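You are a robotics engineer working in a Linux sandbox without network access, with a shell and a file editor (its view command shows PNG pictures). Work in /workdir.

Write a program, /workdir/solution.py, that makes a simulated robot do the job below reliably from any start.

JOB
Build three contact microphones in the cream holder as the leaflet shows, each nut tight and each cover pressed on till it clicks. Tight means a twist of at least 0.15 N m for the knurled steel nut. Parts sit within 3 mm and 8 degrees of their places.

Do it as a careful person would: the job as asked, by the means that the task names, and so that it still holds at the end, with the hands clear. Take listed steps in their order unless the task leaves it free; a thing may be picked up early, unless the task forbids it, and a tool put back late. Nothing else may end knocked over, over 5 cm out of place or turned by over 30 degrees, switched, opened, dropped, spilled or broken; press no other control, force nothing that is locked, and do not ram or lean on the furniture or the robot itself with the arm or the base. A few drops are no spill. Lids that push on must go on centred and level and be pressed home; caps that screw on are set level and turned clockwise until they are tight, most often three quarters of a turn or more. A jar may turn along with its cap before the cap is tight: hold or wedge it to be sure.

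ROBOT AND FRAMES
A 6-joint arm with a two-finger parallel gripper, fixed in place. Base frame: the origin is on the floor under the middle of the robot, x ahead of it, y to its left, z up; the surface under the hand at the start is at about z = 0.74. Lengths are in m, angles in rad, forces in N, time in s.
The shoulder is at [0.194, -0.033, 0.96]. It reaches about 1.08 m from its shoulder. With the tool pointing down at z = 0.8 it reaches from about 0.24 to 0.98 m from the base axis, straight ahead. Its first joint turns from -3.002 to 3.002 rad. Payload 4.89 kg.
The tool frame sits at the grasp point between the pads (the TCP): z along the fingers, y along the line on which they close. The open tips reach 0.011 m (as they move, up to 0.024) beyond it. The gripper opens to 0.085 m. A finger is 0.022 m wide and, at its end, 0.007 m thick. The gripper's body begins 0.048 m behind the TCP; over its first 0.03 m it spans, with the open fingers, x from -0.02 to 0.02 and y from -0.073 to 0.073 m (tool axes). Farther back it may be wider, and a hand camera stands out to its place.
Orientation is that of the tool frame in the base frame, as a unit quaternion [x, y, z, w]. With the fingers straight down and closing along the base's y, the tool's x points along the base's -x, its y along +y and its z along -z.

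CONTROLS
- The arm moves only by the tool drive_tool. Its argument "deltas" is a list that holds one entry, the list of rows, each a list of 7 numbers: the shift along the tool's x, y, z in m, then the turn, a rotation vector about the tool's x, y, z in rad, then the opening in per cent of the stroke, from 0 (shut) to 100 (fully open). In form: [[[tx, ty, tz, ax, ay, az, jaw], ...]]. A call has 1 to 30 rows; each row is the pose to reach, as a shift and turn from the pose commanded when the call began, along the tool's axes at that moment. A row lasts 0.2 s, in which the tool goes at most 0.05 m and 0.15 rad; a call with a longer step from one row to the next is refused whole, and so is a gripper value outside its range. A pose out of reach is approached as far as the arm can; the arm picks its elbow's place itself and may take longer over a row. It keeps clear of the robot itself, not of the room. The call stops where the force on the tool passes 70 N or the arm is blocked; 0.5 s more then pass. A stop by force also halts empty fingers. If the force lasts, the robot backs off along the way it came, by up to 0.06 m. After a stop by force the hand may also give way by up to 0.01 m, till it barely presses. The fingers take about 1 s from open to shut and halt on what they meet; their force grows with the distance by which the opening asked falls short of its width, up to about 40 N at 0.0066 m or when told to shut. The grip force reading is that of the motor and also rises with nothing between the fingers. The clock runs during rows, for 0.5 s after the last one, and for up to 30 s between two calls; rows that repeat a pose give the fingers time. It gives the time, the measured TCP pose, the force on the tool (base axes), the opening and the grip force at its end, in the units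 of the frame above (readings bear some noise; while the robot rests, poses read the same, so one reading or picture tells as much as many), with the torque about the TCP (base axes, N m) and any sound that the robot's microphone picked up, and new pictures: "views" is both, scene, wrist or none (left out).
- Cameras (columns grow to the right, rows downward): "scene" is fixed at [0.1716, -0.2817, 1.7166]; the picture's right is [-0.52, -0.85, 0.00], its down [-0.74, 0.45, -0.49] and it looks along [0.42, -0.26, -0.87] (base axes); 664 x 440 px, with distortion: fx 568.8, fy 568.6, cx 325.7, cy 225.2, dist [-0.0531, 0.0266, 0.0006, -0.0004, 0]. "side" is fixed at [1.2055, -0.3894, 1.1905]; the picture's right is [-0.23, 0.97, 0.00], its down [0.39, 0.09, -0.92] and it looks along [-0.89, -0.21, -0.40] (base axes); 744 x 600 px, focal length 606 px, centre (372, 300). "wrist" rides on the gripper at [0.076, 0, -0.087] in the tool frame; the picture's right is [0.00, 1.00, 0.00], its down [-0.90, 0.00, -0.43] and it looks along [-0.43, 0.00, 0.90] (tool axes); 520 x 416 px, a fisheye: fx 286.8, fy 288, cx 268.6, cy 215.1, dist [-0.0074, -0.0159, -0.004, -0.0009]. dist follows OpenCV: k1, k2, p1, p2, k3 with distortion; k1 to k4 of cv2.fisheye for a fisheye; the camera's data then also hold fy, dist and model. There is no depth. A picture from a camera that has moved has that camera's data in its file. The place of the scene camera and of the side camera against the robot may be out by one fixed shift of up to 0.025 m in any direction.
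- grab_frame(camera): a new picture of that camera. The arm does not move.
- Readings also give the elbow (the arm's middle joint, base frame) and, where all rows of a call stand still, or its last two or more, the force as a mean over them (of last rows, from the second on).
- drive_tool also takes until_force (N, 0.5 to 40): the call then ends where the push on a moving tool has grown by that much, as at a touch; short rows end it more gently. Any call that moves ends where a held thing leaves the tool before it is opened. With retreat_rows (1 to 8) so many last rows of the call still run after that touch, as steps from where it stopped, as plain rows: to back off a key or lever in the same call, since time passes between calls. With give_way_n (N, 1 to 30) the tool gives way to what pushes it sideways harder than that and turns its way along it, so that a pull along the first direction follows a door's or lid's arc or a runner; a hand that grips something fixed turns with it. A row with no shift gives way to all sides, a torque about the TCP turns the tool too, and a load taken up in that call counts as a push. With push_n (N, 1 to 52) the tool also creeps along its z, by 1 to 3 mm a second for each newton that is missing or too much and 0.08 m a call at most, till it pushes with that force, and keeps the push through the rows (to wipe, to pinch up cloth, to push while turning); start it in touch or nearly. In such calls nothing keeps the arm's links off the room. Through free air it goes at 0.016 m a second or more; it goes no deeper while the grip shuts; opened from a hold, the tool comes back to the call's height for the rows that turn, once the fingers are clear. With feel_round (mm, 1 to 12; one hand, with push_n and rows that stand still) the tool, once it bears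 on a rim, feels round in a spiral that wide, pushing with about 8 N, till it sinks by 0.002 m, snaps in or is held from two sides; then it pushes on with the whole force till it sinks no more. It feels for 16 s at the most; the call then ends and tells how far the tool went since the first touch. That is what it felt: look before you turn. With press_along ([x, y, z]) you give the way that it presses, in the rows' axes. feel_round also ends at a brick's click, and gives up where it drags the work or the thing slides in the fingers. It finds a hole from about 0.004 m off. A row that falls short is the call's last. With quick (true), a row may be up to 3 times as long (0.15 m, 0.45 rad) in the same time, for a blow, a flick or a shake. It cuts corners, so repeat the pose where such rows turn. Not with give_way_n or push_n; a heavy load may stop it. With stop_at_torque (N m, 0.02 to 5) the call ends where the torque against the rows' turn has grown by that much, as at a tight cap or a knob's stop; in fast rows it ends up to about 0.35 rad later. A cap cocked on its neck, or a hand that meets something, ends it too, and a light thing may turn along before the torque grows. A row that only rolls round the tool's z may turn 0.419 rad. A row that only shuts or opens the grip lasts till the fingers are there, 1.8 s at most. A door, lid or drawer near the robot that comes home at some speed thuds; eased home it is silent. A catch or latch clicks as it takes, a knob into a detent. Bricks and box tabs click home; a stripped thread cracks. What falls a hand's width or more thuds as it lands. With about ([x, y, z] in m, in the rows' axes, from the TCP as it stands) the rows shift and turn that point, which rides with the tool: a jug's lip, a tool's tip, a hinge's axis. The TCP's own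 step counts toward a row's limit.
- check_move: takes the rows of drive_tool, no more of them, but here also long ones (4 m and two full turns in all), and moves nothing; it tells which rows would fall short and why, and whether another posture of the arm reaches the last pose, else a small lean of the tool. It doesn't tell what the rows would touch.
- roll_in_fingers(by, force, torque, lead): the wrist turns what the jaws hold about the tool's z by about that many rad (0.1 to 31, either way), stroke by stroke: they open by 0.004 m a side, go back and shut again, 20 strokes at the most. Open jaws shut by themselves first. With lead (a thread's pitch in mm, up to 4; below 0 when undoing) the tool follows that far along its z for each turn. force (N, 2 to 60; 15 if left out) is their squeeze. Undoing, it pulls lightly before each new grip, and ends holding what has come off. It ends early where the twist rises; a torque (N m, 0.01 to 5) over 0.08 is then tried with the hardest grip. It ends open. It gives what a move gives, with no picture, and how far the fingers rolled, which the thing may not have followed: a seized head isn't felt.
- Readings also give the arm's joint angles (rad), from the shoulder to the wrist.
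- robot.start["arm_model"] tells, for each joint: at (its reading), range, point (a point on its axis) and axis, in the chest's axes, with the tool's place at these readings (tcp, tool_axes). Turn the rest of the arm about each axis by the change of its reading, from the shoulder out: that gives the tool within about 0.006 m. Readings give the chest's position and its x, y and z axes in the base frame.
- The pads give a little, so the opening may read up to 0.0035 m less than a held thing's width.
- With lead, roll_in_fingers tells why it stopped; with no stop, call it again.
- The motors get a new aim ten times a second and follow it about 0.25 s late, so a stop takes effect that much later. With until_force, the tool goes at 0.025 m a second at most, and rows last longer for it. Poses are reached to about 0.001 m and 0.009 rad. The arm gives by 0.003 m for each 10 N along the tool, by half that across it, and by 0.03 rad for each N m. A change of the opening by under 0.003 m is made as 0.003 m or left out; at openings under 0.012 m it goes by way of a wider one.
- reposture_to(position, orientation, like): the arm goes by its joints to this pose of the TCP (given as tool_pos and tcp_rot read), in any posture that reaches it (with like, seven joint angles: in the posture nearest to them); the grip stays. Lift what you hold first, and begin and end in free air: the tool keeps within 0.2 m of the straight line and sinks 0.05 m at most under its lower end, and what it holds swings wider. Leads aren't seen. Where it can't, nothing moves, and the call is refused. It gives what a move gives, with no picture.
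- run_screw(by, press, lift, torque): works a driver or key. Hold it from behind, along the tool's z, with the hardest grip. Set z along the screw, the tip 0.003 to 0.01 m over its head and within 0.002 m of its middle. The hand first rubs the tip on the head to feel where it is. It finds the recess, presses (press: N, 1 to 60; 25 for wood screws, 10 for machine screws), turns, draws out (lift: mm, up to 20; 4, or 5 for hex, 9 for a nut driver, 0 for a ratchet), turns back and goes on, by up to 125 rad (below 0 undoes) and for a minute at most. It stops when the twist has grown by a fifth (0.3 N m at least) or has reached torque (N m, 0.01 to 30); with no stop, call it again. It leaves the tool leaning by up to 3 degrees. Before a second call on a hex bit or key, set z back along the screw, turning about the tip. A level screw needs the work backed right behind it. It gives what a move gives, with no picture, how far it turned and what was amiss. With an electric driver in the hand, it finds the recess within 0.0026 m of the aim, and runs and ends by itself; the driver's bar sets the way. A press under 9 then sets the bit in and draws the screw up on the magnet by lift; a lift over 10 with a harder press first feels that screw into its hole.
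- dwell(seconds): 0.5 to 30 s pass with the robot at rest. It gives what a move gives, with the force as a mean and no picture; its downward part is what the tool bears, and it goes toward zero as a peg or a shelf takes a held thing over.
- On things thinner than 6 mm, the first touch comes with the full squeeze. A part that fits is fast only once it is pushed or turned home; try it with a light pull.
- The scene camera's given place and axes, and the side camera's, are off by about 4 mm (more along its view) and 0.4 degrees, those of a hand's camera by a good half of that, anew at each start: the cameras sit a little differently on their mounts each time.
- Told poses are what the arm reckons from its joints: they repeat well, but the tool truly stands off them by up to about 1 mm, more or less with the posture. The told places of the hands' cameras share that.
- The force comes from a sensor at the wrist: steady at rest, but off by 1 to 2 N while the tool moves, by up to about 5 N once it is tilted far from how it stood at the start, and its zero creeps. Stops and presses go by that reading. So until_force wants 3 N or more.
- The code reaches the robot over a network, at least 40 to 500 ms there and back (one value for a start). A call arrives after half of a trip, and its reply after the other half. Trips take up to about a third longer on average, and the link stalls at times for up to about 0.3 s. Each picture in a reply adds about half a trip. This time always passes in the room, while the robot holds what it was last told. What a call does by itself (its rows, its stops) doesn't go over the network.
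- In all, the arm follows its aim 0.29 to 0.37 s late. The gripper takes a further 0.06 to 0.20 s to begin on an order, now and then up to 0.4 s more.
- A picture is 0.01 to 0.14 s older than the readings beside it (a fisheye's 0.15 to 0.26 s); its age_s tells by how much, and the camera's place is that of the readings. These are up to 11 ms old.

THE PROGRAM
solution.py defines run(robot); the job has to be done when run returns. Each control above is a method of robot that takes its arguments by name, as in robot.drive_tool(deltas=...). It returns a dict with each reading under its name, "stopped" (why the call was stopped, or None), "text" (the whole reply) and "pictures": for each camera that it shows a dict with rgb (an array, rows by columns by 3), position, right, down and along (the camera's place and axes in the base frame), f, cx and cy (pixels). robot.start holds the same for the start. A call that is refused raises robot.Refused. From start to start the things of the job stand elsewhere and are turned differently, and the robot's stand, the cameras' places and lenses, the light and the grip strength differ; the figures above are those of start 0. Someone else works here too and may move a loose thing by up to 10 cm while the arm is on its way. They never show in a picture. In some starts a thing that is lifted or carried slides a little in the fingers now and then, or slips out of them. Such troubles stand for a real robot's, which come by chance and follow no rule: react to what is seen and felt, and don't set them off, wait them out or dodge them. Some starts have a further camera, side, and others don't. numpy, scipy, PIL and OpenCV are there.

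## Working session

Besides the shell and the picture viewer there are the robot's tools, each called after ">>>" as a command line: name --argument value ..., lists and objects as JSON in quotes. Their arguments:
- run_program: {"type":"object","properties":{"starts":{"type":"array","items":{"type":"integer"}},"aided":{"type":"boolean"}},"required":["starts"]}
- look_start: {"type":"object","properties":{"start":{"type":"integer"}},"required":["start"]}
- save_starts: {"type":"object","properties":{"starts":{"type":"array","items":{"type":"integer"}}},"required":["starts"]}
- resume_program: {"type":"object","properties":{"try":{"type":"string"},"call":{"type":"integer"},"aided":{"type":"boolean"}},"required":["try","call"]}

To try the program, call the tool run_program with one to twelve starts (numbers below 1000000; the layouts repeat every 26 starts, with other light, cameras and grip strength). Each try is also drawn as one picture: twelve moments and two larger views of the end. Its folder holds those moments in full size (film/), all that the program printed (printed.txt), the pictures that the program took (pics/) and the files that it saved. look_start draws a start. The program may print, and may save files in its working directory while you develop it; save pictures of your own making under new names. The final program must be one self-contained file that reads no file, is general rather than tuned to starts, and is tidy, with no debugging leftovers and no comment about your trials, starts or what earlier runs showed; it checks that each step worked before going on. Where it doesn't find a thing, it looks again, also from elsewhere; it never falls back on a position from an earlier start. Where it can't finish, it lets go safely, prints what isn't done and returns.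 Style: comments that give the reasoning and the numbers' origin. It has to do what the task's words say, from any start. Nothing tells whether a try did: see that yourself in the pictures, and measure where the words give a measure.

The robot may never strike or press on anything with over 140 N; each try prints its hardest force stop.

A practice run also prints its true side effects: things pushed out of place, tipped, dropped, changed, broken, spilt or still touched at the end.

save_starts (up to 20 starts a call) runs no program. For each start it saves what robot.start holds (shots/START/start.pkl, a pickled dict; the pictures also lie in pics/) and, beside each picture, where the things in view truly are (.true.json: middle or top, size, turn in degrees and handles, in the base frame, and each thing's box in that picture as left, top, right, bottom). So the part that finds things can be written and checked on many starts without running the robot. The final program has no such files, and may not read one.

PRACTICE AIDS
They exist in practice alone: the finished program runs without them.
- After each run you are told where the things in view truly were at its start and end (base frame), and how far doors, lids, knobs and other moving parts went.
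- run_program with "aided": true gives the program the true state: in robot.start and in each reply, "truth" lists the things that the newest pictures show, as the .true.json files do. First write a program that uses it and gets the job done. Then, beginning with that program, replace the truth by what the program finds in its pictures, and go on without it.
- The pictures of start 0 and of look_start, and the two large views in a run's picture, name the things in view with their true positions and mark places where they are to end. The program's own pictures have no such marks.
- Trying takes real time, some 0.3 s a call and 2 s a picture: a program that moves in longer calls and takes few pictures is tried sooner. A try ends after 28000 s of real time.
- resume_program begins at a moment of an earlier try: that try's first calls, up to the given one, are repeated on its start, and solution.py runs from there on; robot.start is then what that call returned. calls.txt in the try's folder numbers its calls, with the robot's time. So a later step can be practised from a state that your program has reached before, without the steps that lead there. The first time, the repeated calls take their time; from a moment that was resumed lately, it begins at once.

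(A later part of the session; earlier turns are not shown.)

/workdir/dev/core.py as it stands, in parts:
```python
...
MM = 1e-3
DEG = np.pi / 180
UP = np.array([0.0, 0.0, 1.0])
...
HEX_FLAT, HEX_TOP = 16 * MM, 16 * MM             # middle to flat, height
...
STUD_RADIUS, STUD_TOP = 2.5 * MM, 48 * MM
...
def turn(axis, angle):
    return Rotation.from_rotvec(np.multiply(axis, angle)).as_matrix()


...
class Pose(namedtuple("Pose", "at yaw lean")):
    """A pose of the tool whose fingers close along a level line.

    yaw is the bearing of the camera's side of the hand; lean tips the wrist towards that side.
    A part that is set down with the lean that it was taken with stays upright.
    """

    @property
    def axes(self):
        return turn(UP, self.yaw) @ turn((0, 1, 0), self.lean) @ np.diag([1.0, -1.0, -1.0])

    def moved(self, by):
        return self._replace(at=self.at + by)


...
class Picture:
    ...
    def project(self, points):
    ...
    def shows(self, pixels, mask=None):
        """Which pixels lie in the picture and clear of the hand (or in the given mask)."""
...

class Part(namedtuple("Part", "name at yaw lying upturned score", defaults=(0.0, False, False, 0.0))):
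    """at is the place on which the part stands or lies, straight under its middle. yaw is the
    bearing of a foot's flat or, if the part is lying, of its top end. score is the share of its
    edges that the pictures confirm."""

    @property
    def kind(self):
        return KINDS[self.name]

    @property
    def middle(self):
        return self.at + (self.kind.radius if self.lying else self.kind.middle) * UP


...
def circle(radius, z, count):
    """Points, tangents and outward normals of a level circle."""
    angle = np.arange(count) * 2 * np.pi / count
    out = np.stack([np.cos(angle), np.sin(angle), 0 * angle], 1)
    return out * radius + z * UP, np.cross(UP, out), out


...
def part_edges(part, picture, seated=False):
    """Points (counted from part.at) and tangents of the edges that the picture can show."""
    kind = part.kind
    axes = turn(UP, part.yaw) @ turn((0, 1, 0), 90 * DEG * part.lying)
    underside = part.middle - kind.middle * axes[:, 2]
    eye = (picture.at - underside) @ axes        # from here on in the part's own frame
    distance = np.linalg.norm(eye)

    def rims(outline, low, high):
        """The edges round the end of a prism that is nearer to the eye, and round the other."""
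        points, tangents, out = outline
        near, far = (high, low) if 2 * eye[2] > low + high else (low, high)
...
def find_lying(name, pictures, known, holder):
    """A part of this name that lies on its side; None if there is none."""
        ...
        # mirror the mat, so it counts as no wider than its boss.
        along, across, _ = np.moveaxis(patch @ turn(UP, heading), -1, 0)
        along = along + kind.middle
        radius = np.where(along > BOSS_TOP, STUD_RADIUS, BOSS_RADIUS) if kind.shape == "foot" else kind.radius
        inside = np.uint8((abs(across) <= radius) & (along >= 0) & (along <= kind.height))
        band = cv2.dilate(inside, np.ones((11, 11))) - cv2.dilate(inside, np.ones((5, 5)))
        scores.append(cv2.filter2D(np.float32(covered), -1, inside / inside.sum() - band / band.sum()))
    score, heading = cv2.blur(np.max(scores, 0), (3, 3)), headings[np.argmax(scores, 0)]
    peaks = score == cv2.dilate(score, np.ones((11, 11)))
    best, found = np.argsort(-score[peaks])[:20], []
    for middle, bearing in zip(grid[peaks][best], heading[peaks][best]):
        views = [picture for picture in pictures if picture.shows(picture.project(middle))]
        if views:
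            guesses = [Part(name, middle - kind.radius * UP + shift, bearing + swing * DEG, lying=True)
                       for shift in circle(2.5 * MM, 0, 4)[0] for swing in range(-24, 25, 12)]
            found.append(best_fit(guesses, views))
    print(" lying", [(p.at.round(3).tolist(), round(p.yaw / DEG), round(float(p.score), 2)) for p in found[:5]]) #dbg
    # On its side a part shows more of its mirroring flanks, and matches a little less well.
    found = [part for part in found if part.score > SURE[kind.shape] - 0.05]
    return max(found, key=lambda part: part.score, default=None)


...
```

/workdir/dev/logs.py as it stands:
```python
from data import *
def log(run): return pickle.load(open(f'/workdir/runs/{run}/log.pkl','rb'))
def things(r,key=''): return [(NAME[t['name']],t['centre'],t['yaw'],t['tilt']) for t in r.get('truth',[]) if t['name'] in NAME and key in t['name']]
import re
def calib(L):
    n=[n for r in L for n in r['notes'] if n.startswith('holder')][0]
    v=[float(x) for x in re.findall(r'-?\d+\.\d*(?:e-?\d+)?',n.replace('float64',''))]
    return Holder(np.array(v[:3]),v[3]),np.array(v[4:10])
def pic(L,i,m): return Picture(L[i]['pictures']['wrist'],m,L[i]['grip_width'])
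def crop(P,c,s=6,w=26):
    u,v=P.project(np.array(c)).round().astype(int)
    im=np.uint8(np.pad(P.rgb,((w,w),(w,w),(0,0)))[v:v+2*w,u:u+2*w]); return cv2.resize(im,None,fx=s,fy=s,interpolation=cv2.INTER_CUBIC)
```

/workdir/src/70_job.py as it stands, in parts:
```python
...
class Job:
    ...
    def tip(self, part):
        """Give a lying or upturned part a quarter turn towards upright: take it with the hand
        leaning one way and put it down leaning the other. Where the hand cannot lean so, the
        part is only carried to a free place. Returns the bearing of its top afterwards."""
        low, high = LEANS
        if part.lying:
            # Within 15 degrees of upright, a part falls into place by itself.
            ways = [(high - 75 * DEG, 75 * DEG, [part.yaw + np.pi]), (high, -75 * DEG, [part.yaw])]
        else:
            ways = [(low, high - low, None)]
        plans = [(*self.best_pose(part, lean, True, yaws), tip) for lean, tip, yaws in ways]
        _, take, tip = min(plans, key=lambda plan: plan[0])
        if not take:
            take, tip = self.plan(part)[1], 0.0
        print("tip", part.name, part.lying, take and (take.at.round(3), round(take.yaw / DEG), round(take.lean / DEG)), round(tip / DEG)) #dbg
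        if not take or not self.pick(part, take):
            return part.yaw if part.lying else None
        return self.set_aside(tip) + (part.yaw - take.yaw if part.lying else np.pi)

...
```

```bash
cd /workdir; python3 - <<'E'
def sub(f,a,b):
    s=open(f).read(); assert s.count(a)==1,(f,a,s.count(a)); open(f,'w').write(s.replace(a,b))
f='src/50_parts.py'
s=open(f).read(); print(s[:900])
sub(f,'''"name at yaw lying upturned score", defaults=(0.0, False, False, 0.0))):''','''"name at yaw tilt upturned score", defaults=(0.0, 0.0, False, 0.0))):''')
sub(f,'''    @property
    def middle(self):''','''    @property
    def lying(self):
        return self.tilt > 0

    @property
    def middle(self):''')
sub(f,"turn((0, 1, 0), 90 * DEG * part.lying)","turn((0, 1, 0), part.tilt)")
sub(f,"""    peaks = score == cv2.dilate(score, np.ones((11, 11)))
""","""    peaks = score == cv2.dilate(score, np.ones((11, 11)))
    # A foot lies on a flat, or on the flat's upper edge and the tip of its stud.
    droop = np.arctan2(HEX_FLAT - STUD_RADIUS, STUD_TOP - HEX_TOP)
    tilts = 90 * DEG + np.array([0, droop] if kind.shape == "foot" else [0])
""")
sub(f,"""bearing + swing * DEG, lying=True)
                       for shift in circle(2.5 * MM, 0, 4)[0] for swing in range(-24, 25, 12)]""","""bearing + swing * DEG, tilt)
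                       for shift in circle(2.5 * MM, 0, 4)[0] for swing in range(-24, 25, 12) for tilt in tilts]""")
E
cat > dev/lyall2.py <<'E'
from logs import *
import core,glob,sys,time
L=log('021_start140'); H,m=calib(L)
for i in (29,36,43,50,57):
    V=[pic(L,k,m) for k in range(i-5,i+1)]
    known=[Part(a,np.array(b)) for a,b,_,tt in things(L[i]) if tt<10]
    t=time.time(); print(core.find_lying('foot',V,known,H),time.time()-t)
V=[pic(L,k,m) for k in range(24,30)]
p=core.find_lying('foot',V,known,H)
ims=[]
for P in V:
    if not P.shows(P.project(np.array([.697,-.774,.756]))): continue
    c=np.array([.694,-.768,.756]); im=crop(P,c,s=5,w=40)
    if p:
        o=P.project(c).round()
        for q in P.project(p.at+part_edges(p,P)[0]): cv2.circle(im,tuple(((q-o+40+.5)*5).astype(int).tolist()),1,(255,0,0),-1)
    ims.append(im)
cv2.imwrite('tmp/d.png',np.hstack(ims)[...,::-1])
E
./py dev/lyall2.py
```

```text
# ------------------------------------------------------------------------------------ the parts

class Part(namedtuple("Part", "name at yaw lying upturned score", defaults=(0.0, False, False, 0.0))):
    """at is the place on which the part stands or lies, straight under its middle. yaw is the
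    bearing of a foot's flat or, if the part is lying, of its top end. score is the share of its
    edges that the pictures confirm."""

    @property
    def kind(self):
        return KINDS[self.name]

    @property
    def middle(self):
        return self.at + (self.kind.radius if self.lying else self.kind.middle) * UP


def listed(part, parts):
    """Whether one of the parts stands in this part's place."""
    return any(np.linalg.norm(part.at - other.at) < 8 * MM for other in parts)


def circle(radius, z, count):
    """Points, tangents and outward normals of a level circle."""
    angle 
 lying [([0.696, -0.774, 0.739], 118, 0.65), ([0.446, -0.752, 0.739], 185, 0.26), ([0.599, -0.754, 0.739], 190, 0.24), ([0.748, -0.559, 0.739], 240, 0.13), ([0.264, -0.555, 0.739], 1, 0.29)]
Part(name='foot', at=array([ 0.6963, -0.7742,  0.739 ]), yaw=np.float64(2.055912058889476), tilt=np.float64(1.970017096370149), upturned=False, score=np.float64(0.6544502617801047)) 8.00646424293518
 lying [([0.696, -0.774, 0.739], 118, 0.75), ([0.742, -0.64, 0.739], 274, 0.14), ([0.742, -0.553, 0.739], 267, 0.12), ([0.743, -0.583, 0.739], 94, 0.15), ([0.741, -0.664, 0.739], 79, 0.1)]
Part(name='foot', at=array([ 0.6964, -0.774 ,  0.739 ]), yaw=np.float64(2.057553492997977), tilt=np.float64(1.970017096370149), upturned=False, score=np.float64(0.7511520737327189)) 7.151045560836792
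 lying [([0.696, -0.774, 0.739], 119, 0.68), ([0.751, -0.564, 0.739], 233, 0.12), ([0.756, -0.588, 0.739], 129, 0.14), ([0.749, -0.641, 0.739], 247, 0.12), ([0.75, -0.667, 0.739], 104, 0.09)]
Part(name='foot', at=array([ 0.6965, -0.7741,  0.739 ]), yaw=np.float64(2.0754531040570527), tilt=np.float64(1.970017096370149), upturned=False, score=np.float64(0.6751054852320675)) 6.806183576583862
 lying [([0.697, -0.774, 0.739], 119, 0.68), ([0.743, -0.669, 0.739], 95, 0.11), ([0.743, -0.639, 0.739], 254, 0.13), ([0.744, -0.582, 0.739], 97, 0.13), ([0.415, -0.756, 0.739], -6, 0.24)]
Part(name='foot', at=array([ 0.6969, -0.7744,  0.739 ]), yaw=np.float64(2.085454955244267), tilt=np.float64(1.970017096370149), upturned=False, score=np.float64(0.6795580110497238)) 7.902393817901611
 lying [([0.697, -0.774, 0.739], 120, 0.74), ([0.748, -0.558, 0.739], 240, 0.14), ([0.747, -0.67, 0.739], 93, 0.09), ([0.746, -0.641, 0.739], 257, 0.14), ([0.746, -0.583, 0.739], 80, 0.12)]
Part(name='foot', at=array([ 0.6965, -0.7741,  0.739 ]), yaw=np.float64(2.092164914993591), tilt=np.float64(1.970017096370149), upturned=False, score=np.float64(0.7427184466019418)) 6.250529527664185
 lying [([0.696, -0.774, 0.739], 118, 0.65), ([0.446, -0.752, 0.739], 185, 0.26), ([0.599, -0.754, 0.739], 190, 0.24), ([0.748, -0.559, 0.739], 240, 0.13), ([0.264, -0.555, 0.739], 1, 0.29)]
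```

View /workdir/tmp/d.png

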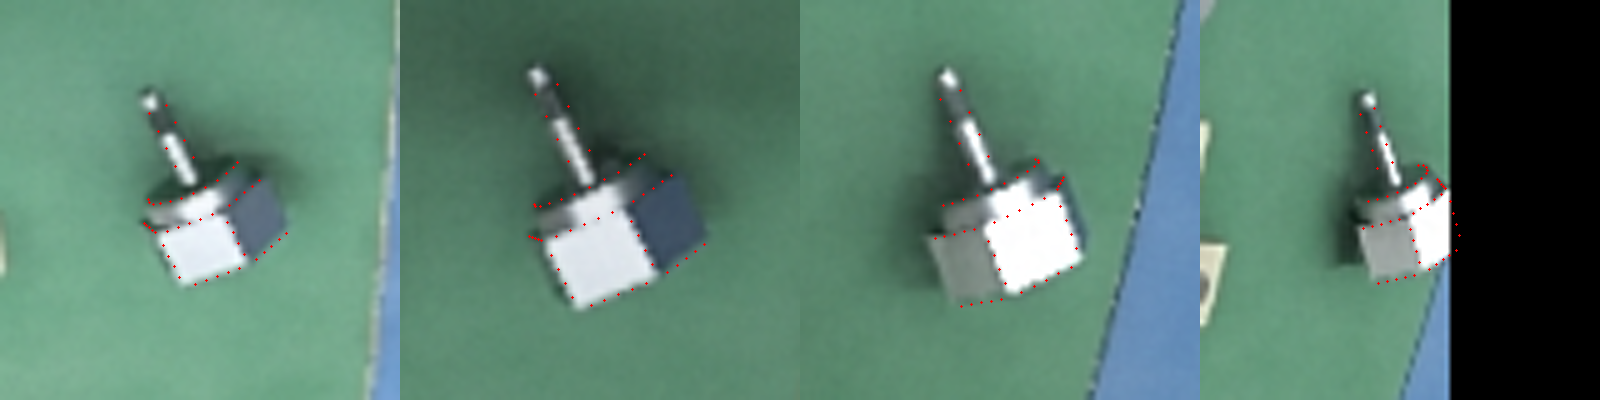

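```bash
cd /workdir; python3 - <<'E'
def sub(f,a,b):
    s=open(f).read(); assert s.count(a)==1,(f,a,s.count(a)); open(f,'w').write(s.replace(a,b))
f='src/50_parts.py'
sub(f,'''of its top end. score is the share of its
    edges that the pictures confirm."""''','''of its top end; tilt is then the angle of
    its axis from the upright. score is the share of its edges that the pictures confirm."""''')
sub(f,"""            guesses = [Part(name, middle - kind.radius * UP + shift, bearing + swing * DEG, tilt)
                       for shift in circle(2.5 * MM, 0, 4)[0] for swing in range(-24, 25, 12) for tilt in tilts]""",
"""            guesses = [Part(name, middle - kind.radius * UP + shift, bearing + swing * DEG, tilt)
                       for shift in circle(2.5 * MM, 0, 4)[0] for swing in range(-24, 25, 12)
                       for tilt in tilts]""")
f='src/70_job.py'
sub(f,"# Within 15 degrees of upright, a part falls into place by itself.","# Within 15 degrees of upright a part falls into place by itself; a squat foot, within 55.")
E
./build.sh dev/harness.py; awk 'length>110 && !/#dbg/' src/*.py; sed -n '/^44 /,/^60 /p' runs/021_start59/trace.txt | cut -c1-150 | head -30;  sed -n '/^417 /,$p' runs/021_start59/trace.txt | cut -c1-200 | head -50
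```

```text
1563 solution.py
44 120.9  again 0.0289 [ 0.6719 -0.7451  0.859 ]
51 139.3 parts 13 []
51 139.3 recover Part(name='foot', at=array([ 0.695 , -0.7401,  0.7403]), yaw=np.float64(-0.3576556514806813), lying=False, upturned=False, score=np.f
51 139.3 plan foot 7.6 (array([ 0.693, -0.738,  0.774]), 130, 20) 90
52 146.5  look 0.69 [0.2 0.  0. ] []
55 153.0  grip 0.032 19.7 [-0.3, -1.2, 0.1] inf
55 153.0  seen 0.75 [-0.5  0.   0. ] 0.1
56 156.4  seen 0.52 [-0.36  0.07 -4.  ] 0.1
56 156.4  slide -3.74
58 161.2  lower True -0.15 [-0.3, -1.1, -0.2] 0.032
60 164.9  check 0.71 [-0.15  0.33  0.  ] 0.2
417 1022.2 SOUND ['heard: thud']
417 1022.2  again 0.0296 [ 0.3736 -0.7736  0.8625]
424 1039.8 parts 0 []
424 1039.8  lying [([0.251, -0.68, 0.74], 141, 0.82), ([0.53, -0.887, 0.74], 12, 0.28), ([0.643, -0.863, 0.74], 110, 0.19), ([0.411, -0.482, 0.74], 0, 0.15), ([0.612, -0.87, 0.74], 11, 0.25)]
424 1039.8 recover Part(name='red cover', at=array([ 0.2509, -0.6795,  0.7403]), yaw=np.float64(2.4563811313570003), lying=True, upturned=False, score=np.float64(0.8191881918819188))
424 1039.8 tip red cover True (array([ 0.242, -0.672,  0.773]), 141, 35) -75
425 1048.5  look 0.75 [ 0.2 -0.7  0. ] []
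428 1055.6  grip 0.0331 20.1 [-0.9, -2.0, -0.6] 3.43
428 1055.6  aside [ 0.388 -0.571  0.74 ] 360 -40
440 1087.6 parts 1 []
440 1087.6 recover Part(name='red cover', at=array([ 0.3812, -0.5709,  0.7403]), yaw=np.float64(0.0), lying=False, upturned=True, score=np.float64(0.9863945578231292))
440 1087.6 tip red cover False (array([ 0.381, -0.583,  0.776]), 90, -50) 85
441 1093.2  look 0.9 [-0.   0.2  0. ] []
444 1099.8  grip 0.0328 20.1 [0.8, -0.6, -0.4] 3.43
444 1099.8  seen 0.55 [ 0.1  -0.06  0.  ] 0.0
444 1099.8  aside [ 0.478 -0.601  0.74 ] 390 35
455 1129.8 parts 0 []
455 1129.8  lying [([0.483, -0.606, 0.74], 30, 0.93), ([0.53, -0.888, 0.74], 11, 0.3), ([0.643, -0.858, 0.74], 125, 0.18), ([0.385, -0.482, 0.74], 0, 0.13), ([0.325, -0.482, 0.74], 0, 0.15)]
455 1129.8 recover Part(name='red cover', at=array([ 0.4832, -0.6055,  0.7403]), yaw=np.float64(0.5200937808089203), lying=True, upturned=False, score=np.float64(0.9344262295081968))
455 1129.8 tip red cover True (array([ 0.472, -0.612,  0.772]), 390, -40) 75
456 1139.3  look 0.87 [0.5 0.5 0. ] []
459 1146.0  grip 0.0324 19.9 [-0.2, -1.1, 0.6] 3.43
459 1146.0  aside [ 0.388 -0.571  0.74 ] 360 35
470 1175.5 parts 1 []
470 1175.5 recover Part(name='red cover', at=array([ 0.3959, -0.5711,  0.7403]), yaw=np.float64(0.0), lying=False, upturned=False, score=np.float64(0.8402777777777778))
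470 1175.5 plan red cover 5.7 (array([ 0.392, -0.571,  0.777]), 180, 10) 105
471 1183.1  look 0.87 [-0.5 -0.1  0. ] []
474 1189.5  grip 0.0324 20.3 [-0.5, -0.6, -0.2] 3.43
474 1189.5  seen 0.72 [-0.19 -0.02  0.  ] 0.0
475 1193.8  seen 0.76 [ 0.04 -0.01  0.  ] 0.0
475 1193.8  foot 0.49 [-0.19 -0.24  0.  ]
477 1200.5  lower True 2.8 [0.7, -2.2, 0.1] 0.0324
478 1202.0  push [ 2.2 -1.9  4.1] [ 0.3 -0.4 -0.1] 2
479 1203.5  push [0.  0.2 9.1] [ 0.5 -0.8 -0.2] 2
480 1205.0  push [-0.8 -0.7 12.2] [ 0.8 -0.8 -0.3] 2
482 1208.8  seen 0.77 [-0.06  0.05 -4.  ] 0.0
482 1208.8  slide -3.95
482 1208.8  foot 0.51 [-0.27 -0.2   0.  ]
484 1215.9  lower True 1.57 [-0.4, -1.2, -1.1] 0.0324
485 1217.4  push [ 1.9 -3.   0.4] [ 0.1  0.1 -1.7] 2
491 1227.0  push [ 0.  -0.7  0.2] [-0.2  0.  -2.4] 2
492 1228.5  push [-0.4 -0.7  3. ] [-0.1 -0.2 -2.8] 2
493 1230.0  push [-0.6  0.4  7.9] [-0.  -0.4 -2.9] 2
494 1231.5  push [-1.2  0.6 10.8] [-0.  -0.5 -3. ] 2
495 1233.0  push [-0.7  0.4 13.9] [-0.1 -0.5 -3.2] 2
496 1234.5  push [-0.1  0.2 18.7] [-0.3 -0.5 -3.3] 2
497 1236.0  push [-1.8  0.  21.1] [ 0.1 -0.6 -3.4] 2
498 1237.5  push [-1.2  1.2 24.8] [-0.2 -0.3 -4.4] 3
501 1243.3  check 0.88 [0.61 0.11 0.  ] 0.0
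501 1243.3 All three microphones are built.
```

>>> run_program --starts '[140,52,53,54,56,57,58,60,61,63,64,65]' --aided true

```text
start 140: the program ran to its end; ended at 1111 s after 464 calls; force stops 0; side effects: none; picture: runs/022_start140/film.png
truly, at the start (base frame, m): microphone foot middle [0.737, -0.612, 0.764], turned -58.0 degrees; pink piezo washer middle [0.573, -0.638, 0.744], turned 30.0 degrees; brass weight middle [0.388, -0.724, 0.745], turned 44.0 degrees; microphone foot middle [0.341, -0.667, 0.764], turned 8.0 degrees; pink piezo washer middle [0.406, -0.653, 0.744], turned -151.0 degrees; purple weight middle [0.66, -0.68, 0.745], turned -174.0 degrees; microphone foot middle [0.726, -0.815, 0.764], turned 37.0 degrees; pink piezo washer middle [0.339, -0.838, 0.744], turned 28.0 degrees; black weight middle [0.579, -0.539, 0.745], turned -64.0 degrees; knurled steel nut middle [0.598, -0.722, 0.744], turned -171.0 degrees; red microphone cover middle [0.297, -0.536, 0.759], turned -169.0 degrees; knurled steel nut middle [0.476, -0.681, 0.744], turned -50.0 degrees; yellow microphone cover middle [0.395, -0.579, 0.759], turned 17.0 degrees; knurled steel nut middle [0.547, -0.7, 0.744], turned -20.0 degrees; blue microphone cover middle [0.508, -0.557, 0.759], turned -137.0 degrees; wooden tray middle [0.115, -0.686, 0.754], turned 180.0 degrees
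truly, at the end (base frame, m): microphone foot middle [0.58, -0.801, 0.774], turned -122.0 degrees; pink piezo washer middle [0.436, -0.801, 0.776], turned 27.0 degrees; brass weight middle [0.58, -0.8, 0.785], turned 57.0 degrees; microphone foot middle [0.507, -0.801, 0.774], turned 58.0 degrees; pink piezo washer middle [0.507, -0.802, 0.776], turned -123.0 degrees; purple weight middle [0.508, -0.801, 0.785], turned -146.0 degrees; microphone foot middle [0.436, -0.801, 0.774], turned -122.0 degrees; pink piezo washer middle [0.579, -0.801, 0.776], turned 41.0 degrees; black weight middle [0.436, -0.801, 0.785], turned -82.0 degrees; knurled steel nut middle [0.507, -0.801, 0.794], turned -131.0 degrees; red microphone cover middle [0.58, -0.801, 0.785], turned -50.0 degrees; knurled steel nut middle [0.436, -0.801, 0.794], turned -28.0 degrees; yellow microphone cover middle [0.507, -0.801, 0.785], turned 152.0 degrees; knurled steel nut middle [0.58, -0.801, 0.794], turned -10.0 degrees; blue microphone cover middle [0.436, -0.801, 0.785], turned -137.0 degrees; yellow guard cage middle [0.825, -0.606, 0.779], turned -180.0 degrees
['All three microphones are built.']

start 52: the program ran to its end; ended at 940 s after 358 calls; force stops 0; side effects: none; picture: runs/022_start52/film.png
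truly, at the start (base frame, m): microphone foot middle [0.493, -0.576, 0.764], turned 93.0 degrees; pink piezo washer middle [0.49, -0.638, 0.744], turned -24.0 degrees; brass weight middle [0.651, -0.581, 0.745], turned -177.0 degrees; microphone foot middle [0.553, -0.627, 0.764], turned 100.0 degrees; pink piezo washer middle [0.695, -0.62, 0.744], turned 63.0 degrees; purple weight middle [0.606, -0.546, 0.745], turned -93.0 degrees; microphone foot middle [0.656, -0.487, 0.764], turned 86.0 degrees; pink piezo washer middle [0.608, -0.648, 0.744], turned 113.0 degrees; black weight middle [0.349, -0.669, 0.745], turned 116.0 degrees; knurled steel nut middle [0.549, -0.555, 0.744], turned 160.0 degrees; red microphone cover middle [0.331, -0.587, 0.759], turned -56.0 degrees; knurled steel nut middle [0.606, -0.49, 0.744], turned -171.0 degrees; yellow microphone cover middle [0.336, -0.498, 0.759], turned -34.0 degrees; knurled steel nut middle [0.424, -0.571, 0.744], turned -146.0 degrees; blue microphone cover middle [0.423, -0.638, 0.759], turned -60.0 degrees
truly, at the end (base frame, m): microphone foot middle [0.508, -0.751, 0.774], turned 58.0 degrees; pink piezo washer middle [0.579, -0.751, 0.776], turned -57.0 degrees; brass weight middle [0.579, -0.752, 0.785], turned -163.0 degrees; microphone foot middle [0.436, -0.751, 0.774], turned 118.0 degrees; pink piezo washer middle [0.435, -0.752, 0.776], turned 30.0 degrees; purple weight middle [0.508, -0.751, 0.785], turned -129.0 degrees; microphone foot middle [0.579, -0.751, 0.774], turned -122.0 degrees; pink piezo washer middle [0.508, -0.751, 0.776], turned 110.0 degrees; black weight middle [0.435, -0.751, 0.785], turned 159.0 degrees; knurled steel nut middle [0.508, -0.751, 0.794], turned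 168.0 degrees; red microphone cover middle [0.579, -0.751, 0.785], turned 5.0 degrees; knurled steel nut middle [0.579, -0.751, 0.794], turned 31.0 degrees; yellow microphone cover middle [0.508, -0.751, 0.785], turned 26.0 degrees; knurled steel nut middle [0.436, -0.751, 0.794], turned -179.0 degrees; blue microphone cover middle [0.436, -0.751, 0.785], turned -91.0 degrees; microphone leaflet middle [0.524, -0.923, 0.873], turned 170.0 degrees
['All three microphones are built.']

start 53: the program ran to its end; ended at 882 s after 323 calls; force stops 0; side effects: none; picture: runs/022_start53/film.png
truly, at the start (base frame, m): microphone foot middle [0.506, -0.568, 0.764], turned 91.0 degrees; pink piezo washer middle [0.558, -0.618, 0.744], turned 44.0 degrees; brass weight middle [0.499, -0.644, 0.745], turned 103.0 degrees; microphone foot middle [0.43, -0.551, 0.764], turned -100.0 degrees; pink piezo washer middle [0.362, -0.562, 0.744], turned -88.0 degrees; purple weight middle [0.342, -0.622, 0.745], turned 98.0 degrees; microphone foot middle [0.584, -0.798, 0.764], turned 42.0 degrees; pink piezo washer middle [0.496, -0.718, 0.744], turned -165.0 degrees; black weight middle [0.195, -0.71, 0.745], turned 116.0 degrees; knurled steel nut middle [0.308, -0.712, 0.744], turned -102.0 degrees; red microphone cover middle [0.248, -0.716, 0.759], turned 127.0 degrees; knurled steel nut middle [0.553, -0.726, 0.744], turned 97.0 degrees; yellow microphone cover middle [0.403, -0.634, 0.759], turned 96.0 degrees; knurled steel nut middle [0.181, -0.781, 0.744], turned -44.0 degrees; blue microphone cover middle [0.251, -0.573, 0.759], turned 66.0 degrees
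truly, at the end (base frame, m): microphone foot middle [0.286, -0.801, 0.774], turned -62.0 degrees; pink piezo washer middle [0.357, -0.801, 0.776], turned 73.0 degrees; brass weight middle [0.43, -0.801, 0.785], turned 122.0 degrees; microphone foot middle [0.358, -0.801, 0.774], turned -122.0 degrees; pink piezo washer middle [0.429, -0.801, 0.776], turned -80.0 degrees; purple weight middle [0.357, -0.801, 0.785], turned 39.0 degrees; microphone foot middle [0.43, -0.801, 0.774], turned 58.0 degrees; pink piezo washer middle [0.286, -0.801, 0.776], turned 166.0 degrees; black weight middle [0.285, -0.801, 0.785], turned 158.0 degrees; knurled steel nut middle [0.43, -0.801, 0.794], turned -152.0 degrees; red microphone cover middle [0.43, -0.801, 0.785], turned 137.0 degrees; knurled steel nut middle [0.286, -0.801, 0.794], turned 53.0 degrees; yellow microphone cover middle [0.358, -0.801, 0.785], turned 66.0 degrees; knurled steel nut middle [0.358, -0.801, 0.794], turned 14.0 degrees; blue microphone cover middle [0.286, -0.801, 0.785], turned 50.0 degrees; yellow guard cage middle [0.675, -0.606, 0.779], turned -180.0 degrees
['All three microphones are built.']

start 54: the program ran to its end; ended at 862 s after 334 calls; force stops 0; side effects: none; picture: runs/022_start54/film.png
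truly, at the start (base frame, m): microphone foot middle [0.474, -0.611, 0.764], turned 153.0 degrees; pink piezo washer middle [0.28, -0.72, 0.744], turned 131.0 degrees; brass weight middle [0.187, -0.611, 0.745], turned 113.0 degrees; microphone foot middle [0.486, -0.702, 0.764], turned -128.0 degrees; pink piezo washer middle [0.559, -0.536, 0.744], turned -38.0 degrees; purple weight middle [0.623, -0.677, 0.745], turned -63.0 degrees; microphone foot middle [0.367, -0.701, 0.764], turned -61.0 degrees; pink piezo washer middle [0.337, -0.627, 0.744], turned -152.0 degrees; black weight middle [0.368, -0.537, 0.745], turned -102.0 degrees; knurled steel nut middle [0.235, -0.597, 0.744], turned 86.0 degrees; red microphone cover middle [0.241, -0.814, 0.759], turned 18.0 degrees; knurled steel nut middle [0.419, -0.614, 0.744], turned -92.0 degrees; yellow microphone cover middle [0.289, -0.608, 0.759], turned -1.0 degrees; knurled steel nut middle [0.447, -0.555, 0.744], turned -160.0 degrees; blue microphone cover middle [0.212, -0.693, 0.759], turned -74.0 degrees; yellow guard cage middle [0.725, -0.606, 0.779], turned -180.0 degrees
truly, at the end (base frame, m): microphone foot middle [0.335, -0.801, 0.774], turned 118.0 degrees; pink piezo washer middle [0.335, -0.8, 0.776], turned 115.0 degrees; brass weight middle [0.479, -0.801, 0.785], turned 153.0 degrees; microphone foot middle [0.407, -0.801, 0.774], turned -122.0 degrees; pink piezo washer middle [0.479, -0.801, 0.776], turned 170.0 degrees; purple weight middle [0.407, -0.801, 0.785], turned -66.0 degrees; microphone foot middle [0.479, -0.801, 0.774], turned 178.0 degrees; pink piezo washer middle [0.407, -0.801, 0.776], turned 160.0 degrees; black weight middle [0.335, -0.801, 0.785], turned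 -104.0 degrees; knurled steel nut middle [0.479, -0.801, 0.794], turned -164.0 degrees; red microphone cover middle [0.479, -0.801, 0.785], turned 93.0 degrees; knurled steel nut middle [0.335, -0.801, 0.794], turned -85.0 degrees; yellow microphone cover middle [0.407, -0.801, 0.785], turned 29.0 degrees; knurled steel nut middle [0.407, -0.801, 0.794], turned 29.0 degrees; blue microphone cover middle [0.335, -0.801, 0.785], turned -164.0 degrees; yellow guard cage middle [0.725, -0.606, 0.779], turned -180.0 degrees
['All three microphones are built.']

start 56: the program ran to its end; ended at 809 s after 331 calls; force stops 0; side effects: none; picture: runs/022_start56/film.png
truly, at the start (base frame, m): microphone foot middle [0.525, -0.504, 0.764], turned -7.0 degrees; pink piezo washer middle [0.479, -0.624, 0.744], turned 32.0 degrees; brass weight middle [0.598, -0.629, 0.745], turned 82.0 degrees; microphone foot middle [0.555, -0.682, 0.764], turned -121.0 degrees; pink piezo washer middle [0.542, -0.584, 0.744], turned -22.0 degrees; purple weight middle [0.42, -0.564, 0.745], turned 129.0 degrees; microphone foot middle [0.423, -0.673, 0.764], turned -114.0 degrees; pink piezo washer middle [0.195, -0.718, 0.744], turned -39.0 degrees; black weight middle [0.338, -0.668, 0.745], turned 132.0 degrees; knurled steel nut middle [0.365, -0.596, 0.744], turned -50.0 degrees; red microphone cover middle [0.187, -0.646, 0.759], turned 111.0 degrees; knurled steel nut middle [0.239, -0.524, 0.744], turned -100.0 degrees; yellow microphone cover middle [0.184, -0.531, 0.759], turned 105.0 degrees; knurled steel nut middle [0.323, -0.524, 0.744], turned 94.0 degrees; blue microphone cover middle [0.248, -0.625, 0.759], turned 115.0 degrees; wooden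 tray middle [-0.035, -0.636, 0.754], turned 180.0 degrees
truly, at the end (base frame, m): microphone foot middle [0.357, -0.751, 0.774], turned 178.0 degrees; pink piezo washer middle [0.286, -0.751, 0.776], turned 3.0 degrees; brass weight middle [0.429, -0.751, 0.785], turned 96.0 degrees; microphone foot middle [0.285, -0.751, 0.774], turned -122.0 degrees; pink piezo washer middle [0.358, -0.751, 0.776], turned -22.0 degrees; purple weight middle [0.358, -0.751, 0.785], turned 127.0 degrees; microphone foot middle [0.429, -0.751, 0.774], turned -62.0 degrees; pink piezo washer middle [0.429, -0.751, 0.776], turned 81.0 degrees; black weight middle [0.286, -0.751, 0.785], turned 113.0 degrees; knurled steel nut middle [0.285, -0.751, 0.794], turned -89.0 degrees; red microphone cover middle [0.429, -0.751, 0.785], turned -144.0 degrees; knurled steel nut middle [0.429, -0.751, 0.794], turned 4.0 degrees; yellow microphone cover middle [0.357, -0.751, 0.785], turned 180.0 degrees; knurled steel nut middle [0.357, -0.751, 0.794], turned -8.0 degrees; blue microphone cover middle [0.285, -0.751, 0.785], turned 114.0 degrees; yellow guard cage middle [0.675, -0.556, 0.779], turned -180.0 degrees
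['All three microphones are built.']

start 57: the program ran to its end; ended at 797 s after 336 calls; force stops 0; side effects: none; picture: runs/022_start57/film.png
truly, at the start (base frame, m): microphone foot middle [0.512, -0.619, 0.764], turned 71.0 degrees; pink piezo washer middle [0.44, -0.55, 0.744], turned -128.0 degrees; brass weight middle [0.375, -0.684, 0.745], turned -149.0 degrees; microphone foot middle [0.251, -0.713, 0.764], turned -134.0 degrees; pink piezo washer middle [0.539, -0.719, 0.744], turned 19.0 degrees; purple weight middle [0.537, -0.555, 0.745], turned -63.0 degrees; microphone foot middle [0.45, -0.68, 0.764], turned -94.0 degrees; pink piezo washer middle [0.15, -0.744, 0.744], turned 104.0 degrees; black weight middle [0.459, -0.78, 0.745], turned 179.0 degrees; knurled steel nut middle [0.234, -0.544, 0.744], turned -34.0 degrees; red microphone cover middle [0.173, -0.675, 0.759], turned -95.0 degrees; knurled steel nut middle [0.112, -0.64, 0.744], turned -118.0 degrees; yellow microphone cover middle [0.319, -0.699, 0.759], turned -45.0 degrees; knurled steel nut middle [0.224, -0.592, 0.744], turned -155.0 degrees; blue microphone cover middle [0.113, -0.573, 0.759], turned -136.0 degrees; wooden tray middle [-0.085, -0.686, 0.754], turned 180.0 degrees
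truly, at the end (base frame, m): microphone foot middle [0.38, -0.801, 0.774], turned -2.0 degrees; pink piezo washer middle [0.38, -0.801, 0.776], turned -176.0 degrees; brass weight middle [0.379, -0.801, 0.785], turned -91.0 degrees; microphone foot middle [0.307, -0.801, 0.774], turned 178.0 degrees; pink piezo washer middle [0.235, -0.801, 0.776], turned 2.0 degrees; purple weight middle [0.308, -0.801, 0.785], turned -126.0 degrees; microphone foot middle [0.235, -0.801, 0.774], turned -122.0 degrees; pink piezo washer middle [0.307, -0.801, 0.776], turned 176.0 degrees; black weight middle [0.236, -0.801, 0.785], turned -109.0 degrees; knurled steel nut middle [0.307, -0.801, 0.794], turned 170.0 degrees; red microphone cover middle [0.38, -0.801, 0.785], turned -79.0 degrees; knurled steel nut middle [0.38, -0.801, 0.794], turned -127.0 degrees; yellow microphone cover middle [0.307, -0.801, 0.785], turned -60.0 degrees; knurled steel nut middle [0.235, -0.801, 0.794], turned -140.0 degrees; blue microphone cover middle [0.235, -0.801, 0.785], turned -61.0 degrees; yellow guard cage middle [0.625, -0.606, 0.779], turned -180.0 degrees
['All three microphones are built.']

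start 58: the program ran to its end; ended at 829 s after 323 calls; force stops 0; side effects: none; picture: runs/022_start58/film.png
truly, at the start (base frame, m): microphone foot middle [0.624, -0.571, 0.764], turned 93.0 degrees; pink piezo washer middle [0.592, -0.69, 0.744], turned -87.0 degrees; brass weight middle [0.258, -0.645, 0.745], turned -67.0 degrees; microphone foot middle [0.645, -0.476, 0.764], turned -26.0 degrees; pink piezo washer middle [0.219, -0.5, 0.744], turned -129.0 degrees; purple weight middle [0.221, -0.699, 0.745], turned -148.0 degrees; microphone foot middle [0.532, -0.468, 0.764], turned -123.0 degrees; pink piezo washer middle [0.416, -0.609, 0.744], turned 164.0 degrees; black weight middle [0.292, -0.585, 0.745], turned 98.0 degrees; knurled steel nut middle [0.197, -0.607, 0.744], turned 45.0 degrees; red microphone cover middle [0.439, -0.553, 0.759], turned 155.0 degrees; knurled steel nut middle [0.351, -0.49, 0.744], turned 118.0 degrees; yellow microphone cover middle [0.359, -0.566, 0.759], turned -120.0 degrees; knurled steel nut middle [0.577, -0.735, 0.744], turned -75.0 degrees; blue microphone cover middle [0.437, -0.459, 0.759], turned -45.0 degrees
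truly, at the end (base frame, m): microphone foot middle [0.335, -0.701, 0.774], turned 58.0 degrees; pink piezo washer middle [0.335, -0.701, 0.776], turned -109.0 degrees; brass weight middle [0.479, -0.701, 0.785], turned -84.0 degrees; microphone foot middle [0.48, -0.701, 0.774], turned -122.0 degrees; pink piezo washer middle [0.48, -0.701, 0.776], turned -42.0 degrees; purple weight middle [0.408, -0.701, 0.785], turned -59.0 degrees; microphone foot middle [0.408, -0.701, 0.774], turned 178.0 degrees; pink piezo washer middle [0.408, -0.701, 0.776], turned 162.0 degrees; black weight middle [0.336, -0.701, 0.785], turned 123.0 degrees; knurled steel nut middle [0.408, -0.701, 0.794], turned -53.0 degrees; red microphone cover middle [0.48, -0.701, 0.785], turned 170.0 degrees; knurled steel nut middle [0.335, -0.701, 0.794], turned 52.0 degrees; yellow microphone cover middle [0.408, -0.701, 0.785], turned -120.0 degrees; knurled steel nut middle [0.48, -0.701, 0.794], turned -65.0 degrees; blue microphone cover middle [0.335, -0.701, 0.785], turned -59.0 degrees; yellow guard cage middle [0.725, -0.506, 0.779], turned -180.0 degrees
['All three microphones are built.']

start 60: the program ran to its end; ended at 752 s after 317 calls; force stops 0; side effects: none; picture: runs/022_start60/film.png
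truly, at the start (base frame, m): microphone foot middle [0.446, -0.598, 0.764], turned -89.0 degrees; pink piezo washer middle [0.643, -0.419, 0.744], turned 39.0 degrees; brass weight middle [0.235, -0.429, 0.745], turned -51.0 degrees; microphone foot middle [0.545, -0.458, 0.764], turned -125.0 degrees; pink piezo washer middle [0.3, -0.652, 0.744], turned -168.0 degrees; purple weight middle [0.473, -0.465, 0.745], turned -124.0 degrees; microphone foot middle [0.697, -0.57, 0.764], turned -72.0 degrees; pink piezo washer middle [0.655, -0.672, 0.744], turned 102.0 degrees; black weight middle [0.575, -0.533, 0.745], turned -107.0 degrees; knurled steel nut middle [0.651, -0.482, 0.744], turned -67.0 degrees; red microphone cover middle [0.29, -0.483, 0.759], turned 16.0 degrees; knurled steel nut middle [0.248, -0.65, 0.744], turned -139.0 degrees; yellow microphone cover middle [0.497, -0.522, 0.759], turned -166.0 degrees; knurled steel nut middle [0.587, -0.586, 0.744], turned 67.0 degrees; blue microphone cover middle [0.503, -0.606, 0.759], turned -29.0 degrees; wooden tray middle [0.065, -0.586, 0.754], turned 180.0 degrees
truly, at the end (base frame, m): microphone foot middle [0.457, -0.701, 0.774], turned -122.0 degrees; pink piezo washer middle [0.53, -0.701, 0.776], turned 51.0 degrees; brass weight middle [0.529, -0.701, 0.785], turned -46.0 degrees; microphone foot middle [0.529, -0.701, 0.774], turned -122.0 degrees; pink piezo washer middle [0.457, -0.701, 0.776], turned -95.0 degrees; purple weight middle [0.457, -0.701, 0.785], turned -171.0 degrees; microphone foot middle [0.386, -0.701, 0.774], turned -122.0 degrees; pink piezo washer middle [0.386, -0.701, 0.776], turned 71.0 degrees; black weight middle [0.386, -0.701, 0.785], turned -122.0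 degrees; knurled steel nut middle [0.457, -0.701, 0.794], turned -17.0 degrees; red microphone cover middle [0.529, -0.701, 0.785], turned 121.0 degrees; knurled steel nut middle [0.529, -0.701, 0.794], turned -53.0 degrees; yellow microphone cover middle [0.457, -0.701, 0.785], turned -166.0 degrees; knurled steel nut middle [0.386, -0.701, 0.794], turned 27.0 degrees; blue microphone cover middle [0.386, -0.701, 0.785], turned -44.0 degrees; yellow guard cage middle [0.775, -0.506, 0.779], turned -180.0 degrees
['All three microphones are built.']

start 61: the program ran to its end; ended at 1015 s after 364 calls; force stops 0; side effects: none; picture: runs/022_start61/film.png
truly, at the start (base frame, m): microphone foot middle [0.473, -0.47, 0.764], turned -173.0 degrees; pink piezo washer middle [0.444, -0.416, 0.744], turned -174.0 degrees; brass weight middle [0.307, -0.584, 0.745], turned 146.0 degrees; microphone foot middle [0.647, -0.608, 0.764], turned -47.0 degrees; pink piezo washer middle [0.69, -0.511, 0.744], turned -99.0 degrees; purple weight middle [0.394, -0.61, 0.745], turned -25.0 degrees; microphone foot middle [0.735, -0.56, 0.764], turned 2.0 degrees; pink piezo washer middle [0.498, -0.612, 0.744], turned 2.0 degrees; black weight middle [0.581, -0.592, 0.745], turned -172.0 degrees; knurled steel nut middle [0.375, -0.775, 0.744], turned -24.0 degrees; red microphone cover middle [0.541, -0.533, 0.759], turned -12.0 degrees; knurled steel nut middle [0.558, -0.446, 0.744], turned 155.0 degrees; yellow microphone cover middle [0.389, -0.526, 0.759], turned -62.0 degrees; knurled steel nut middle [0.689, -0.449, 0.744], turned -40.0 degrees; blue microphone cover middle [0.328, -0.493, 0.759], turned 65.0 degrees; blue putty tin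 middle [0.06, -0.776, 0.751], turned 180.0 degrees
truly, at the end (base frame, m): microphone foot middle [0.579, -0.701, 0.774], turned 178.0 degrees; pink piezo washer middle [0.579, -0.701, 0.776], turned -138.0 degrees; brass weight middle [0.58, -0.701, 0.785], turned -98.0 degrees; microphone foot middle [0.435, -0.701, 0.774], turned -62.0 degrees; pink piezo washer middle [0.436, -0.701, 0.776], turned -147.0 degrees; purple weight middle [0.507, -0.701, 0.785], turned -26.0 degrees; microphone foot middle [0.507, -0.701, 0.774], turned -2.0 degrees; pink piezo washer middle [0.508, -0.701, 0.776], turned 0.0 degrees; black weight middle [0.436, -0.701, 0.785], turned 171.0 degrees; knurled steel nut middle [0.579, -0.701, 0.794], turned 13.0 degrees; red microphone cover middle [0.579, -0.701, 0.785], turned 21.0 degrees; knurled steel nut middle [0.435, -0.701, 0.794], turned -61.0 degrees; yellow microphone cover middle [0.507, -0.701, 0.785], turned -63.0 degrees; knurled steel nut middle [0.507, -0.701, 0.794], turned 134.0 degrees; blue microphone cover middle [0.435, -0.701, 0.785], turned 110.0 degrees; yellow guard cage middle [0.825, -0.506, 0.779], turned -180.0 degrees
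['All three microphones are built.']

start 63: the program ran to its end; ended at 857 s after 333 calls; force stops 0; side effects: none; picture: runs/022_start63/film.png
truly, at the start (base frame, m): microphone foot middle [0.689, -0.486, 0.764], turned -94.0 degrees; pink piezo washer middle [0.501, -0.438, 0.744], turned -90.0 degrees; brass weight middle [0.604, -0.465, 0.745], turned 34.0 degrees; microphone foot middle [0.688, -0.603, 0.764], turned 110.0 degrees; pink piezo washer middle [0.61, -0.522, 0.744], turned -111.0 degrees; purple weight middle [0.553, -0.503, 0.745], turned 79.0 degrees; microphone foot middle [0.626, -0.614, 0.764], turned 91.0 degrees; pink piezo washer middle [0.674, -0.693, 0.744], turned 10.0 degrees; black weight middle [0.373, -0.626, 0.745], turned 137.0 degrees; knurled steel nut middle [0.474, -0.563, 0.744], turned -137.0 degrees; red microphone cover middle [0.334, -0.46, 0.759], turned 104.0 degrees; knurled steel nut middle [0.319, -0.541, 0.744], turned -166.0 degrees; yellow microphone cover middle [0.407, -0.535, 0.759], turned 31.0 degrees; knurled steel nut middle [0.561, -0.599, 0.744], turned 51.0 degrees; blue microphone cover middle [0.321, -0.713, 0.759], turned -131.0 degrees
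truly, at the end (base frame, m): microphone foot middle [0.579, -0.701, 0.774], turned 178.0 degrees; pink piezo washer middle [0.507, -0.701, 0.776], turned -92.0 degrees; brass weight middle [0.58, -0.701, 0.785], turned -119.0 degrees; microphone foot middle [0.435, -0.701, 0.774], turned 58.0 degrees; pink piezo washer middle [0.436, -0.701, 0.776], turned -113.0 degrees; purple weight middle [0.508, -0.701, 0.785], turned 122.0 degrees; microphone foot middle [0.507, -0.701, 0.774], turned 118.0 degrees; pink piezo washer middle [0.579, -0.701, 0.776], turned -38.0 degrees; black weight middle [0.436, -0.701, 0.785], turned 120.0 degrees; knurled steel nut middle [0.435, -0.701, 0.794], turned -143.0 degrees; red microphone cover middle [0.579, -0.701, 0.785], turned 179.0 degrees; knurled steel nut middle [0.579, -0.701, 0.794], turned -70.0 degrees; yellow microphone cover middle [0.507, -0.701, 0.785], turned 1.0 degrees; knurled steel nut middle [0.507, -0.701, 0.794], turned 41.0 degrees; blue microphone cover middle [0.435, -0.701, 0.785], turned -56.0 degrees; yellow guard cage middle [0.825, -0.506, 0.779], turned -180.0 degrees
['All three microphones are built.']

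start 64: the program ran to its end; ended at 932 s after 347 calls; force stops 0; side effects: none; picture: runs/022_start64/film.png
truly, at the start (base frame, m): microphone foot middle [0.63, -0.599, 0.764], turned 91.0 degrees; pink piezo washer middle [0.209, -0.509, 0.744], turned 80.0 degrees; brass weight middle [0.244, -0.645, 0.745], turned 158.0 degrees; microphone foot middle [0.273, -0.528, 0.764], turned 33.0 degrees; pink piezo washer middle [0.568, -0.458, 0.744], turned 148.0 degrees; purple weight middle [0.351, -0.62, 0.745], turned 167.0 degrees; microphone foot middle [0.299, -0.601, 0.764], turned 113.0 degrees; pink piezo washer middle [0.281, -0.473, 0.744], turned -20.0 degrees; black weight middle [0.349, -0.507, 0.745], turned -32.0 degrees; knurled steel nut middle [0.369, -0.555, 0.744], turned 110.0 degrees; red microphone cover middle [0.365, -0.45, 0.759], turned 42.0 degrees; knurled steel nut middle [0.531, -0.573, 0.744], turned -65.0 degrees; yellow microphone cover middle [0.211, -0.574, 0.759], turned 169.0 degrees; knurled steel nut middle [0.423, -0.551, 0.744], turned 29.0 degrees; blue microphone cover middle [0.178, -0.418, 0.759], turned -175.0 degrees; wooden tray middle [0.015, -0.586, 0.754], turned 180.0 degrees
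truly, at the end (base frame, m): microphone foot middle [0.336, -0.701, 0.774], turned -2.0 degrees; pink piezo washer middle [0.479, -0.701, 0.776], turned 154.0 degrees; brass weight middle [0.479, -0.701, 0.785], turned -69.0 degrees; microphone foot middle [0.48, -0.701, 0.774], turned 178.0 degrees; pink piezo washer middle [0.407, -0.701, 0.776], turned 132.0 degrees; purple weight middle [0.408, -0.701, 0.785], turned 149.0 degrees; microphone foot middle [0.407, -0.701, 0.774], turned 178.0 degrees; pink piezo washer middle [0.335, -0.701, 0.776], turned 39.0 degrees; black weight middle [0.336, -0.701, 0.785], turned -23.0 degrees; knurled steel nut middle [0.336, -0.701, 0.794], turned 56.0 degrees; red microphone cover middle [0.48, -0.701, 0.785], turned 73.0 degrees; knurled steel nut middle [0.407, -0.701, 0.794], turned -75.0 degrees; yellow microphone cover middle [0.407, -0.701, 0.785], turned 93.0 degrees; knurled steel nut middle [0.48, -0.701, 0.794], turned 52.0 degrees; blue microphone cover middle [0.336, -0.701, 0.785], turned 171.0 degrees; yellow guard cage middle [0.725, -0.506, 0.779], turned -180.0 degrees
['All three microphones are built.']

start 65: the program ran to its end; ended at 806 s after 348 calls; force stops 0; side effects: none; picture: runs/022_start65/film.png
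truly, at the start (base frame, m): microphone foot middle [0.53, -0.656, 0.764], turned 25.0 degrees; pink piezo washer middle [0.59, -0.634, 0.744], turned 102.0 degrees; brass weight middle [0.316, -0.587, 0.745], turned -126.0 degrees; microphone foot middle [0.436, -0.687, 0.764], turned 52.0 degrees; pink piezo washer middle [0.416, -0.547, 0.744], turned -56.0 degrees; purple weight middle [0.366, -0.591, 0.745], turned 83.0 degrees; microphone foot middle [0.615, -0.785, 0.764], turned -170.0 degrees; pink piezo washer middle [0.614, -0.696, 0.744], turned -149.0 degrees; black weight middle [0.371, -0.658, 0.745], turned 34.0 degrees; knurled steel nut middle [0.311, -0.648, 0.744], turned -65.0 degrees; red microphone cover middle [0.231, -0.688, 0.759], turned -117.0 degrees; knurled steel nut middle [0.243, -0.566, 0.744], turned 60.0 degrees; yellow microphone cover middle [0.316, -0.716, 0.759], turned 84.0 degrees; knurled steel nut middle [0.514, -0.579, 0.744], turned 74.0 degrees; blue microphone cover middle [0.218, -0.771, 0.759], turned 58.0 degrees
truly, at the end (base frame, m): microphone foot middle [0.407, -0.801, 0.774], turned -2.0 degrees; pink piezo washer middle [0.407, -0.801, 0.776], turned 86.0 degrees; brass weight middle [0.48, -0.801, 0.785], turned -53.0 degrees; microphone foot middle [0.335, -0.801, 0.774], turned 58.0 degrees; pink piezo washer middle [0.479, -0.801, 0.776], turned 166.0 degrees; purple weight middle [0.408, -0.801, 0.785], turned 35.0 degrees; microphone foot middle [0.479, -0.801, 0.774], turned 118.0 degrees; pink piezo washer middle [0.336, -0.801, 0.776], turned -151.0 degrees; black weight middle [0.335, -0.801, 0.785], turned 32.0 degrees; knurled steel nut middle [0.335, -0.801, 0.794], turned -70.0 degrees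; red microphone cover middle [0.479, -0.801, 0.785], turned -10.0 degrees; knurled steel nut middle [0.479, -0.801, 0.794], turned -176.0 degrees; yellow microphone cover middle [0.407, -0.801, 0.785], turned 87.0 degrees; knurled steel nut middle [0.407, -0.801, 0.794], turned 124.0 degrees; blue microphone cover middle [0.335, -0.801, 0.785], turned 132.0 degrees; yellow guard cage middle [0.725, -0.606, 0.779], turned -180.0 degrees
['All three microphones are built.']
```

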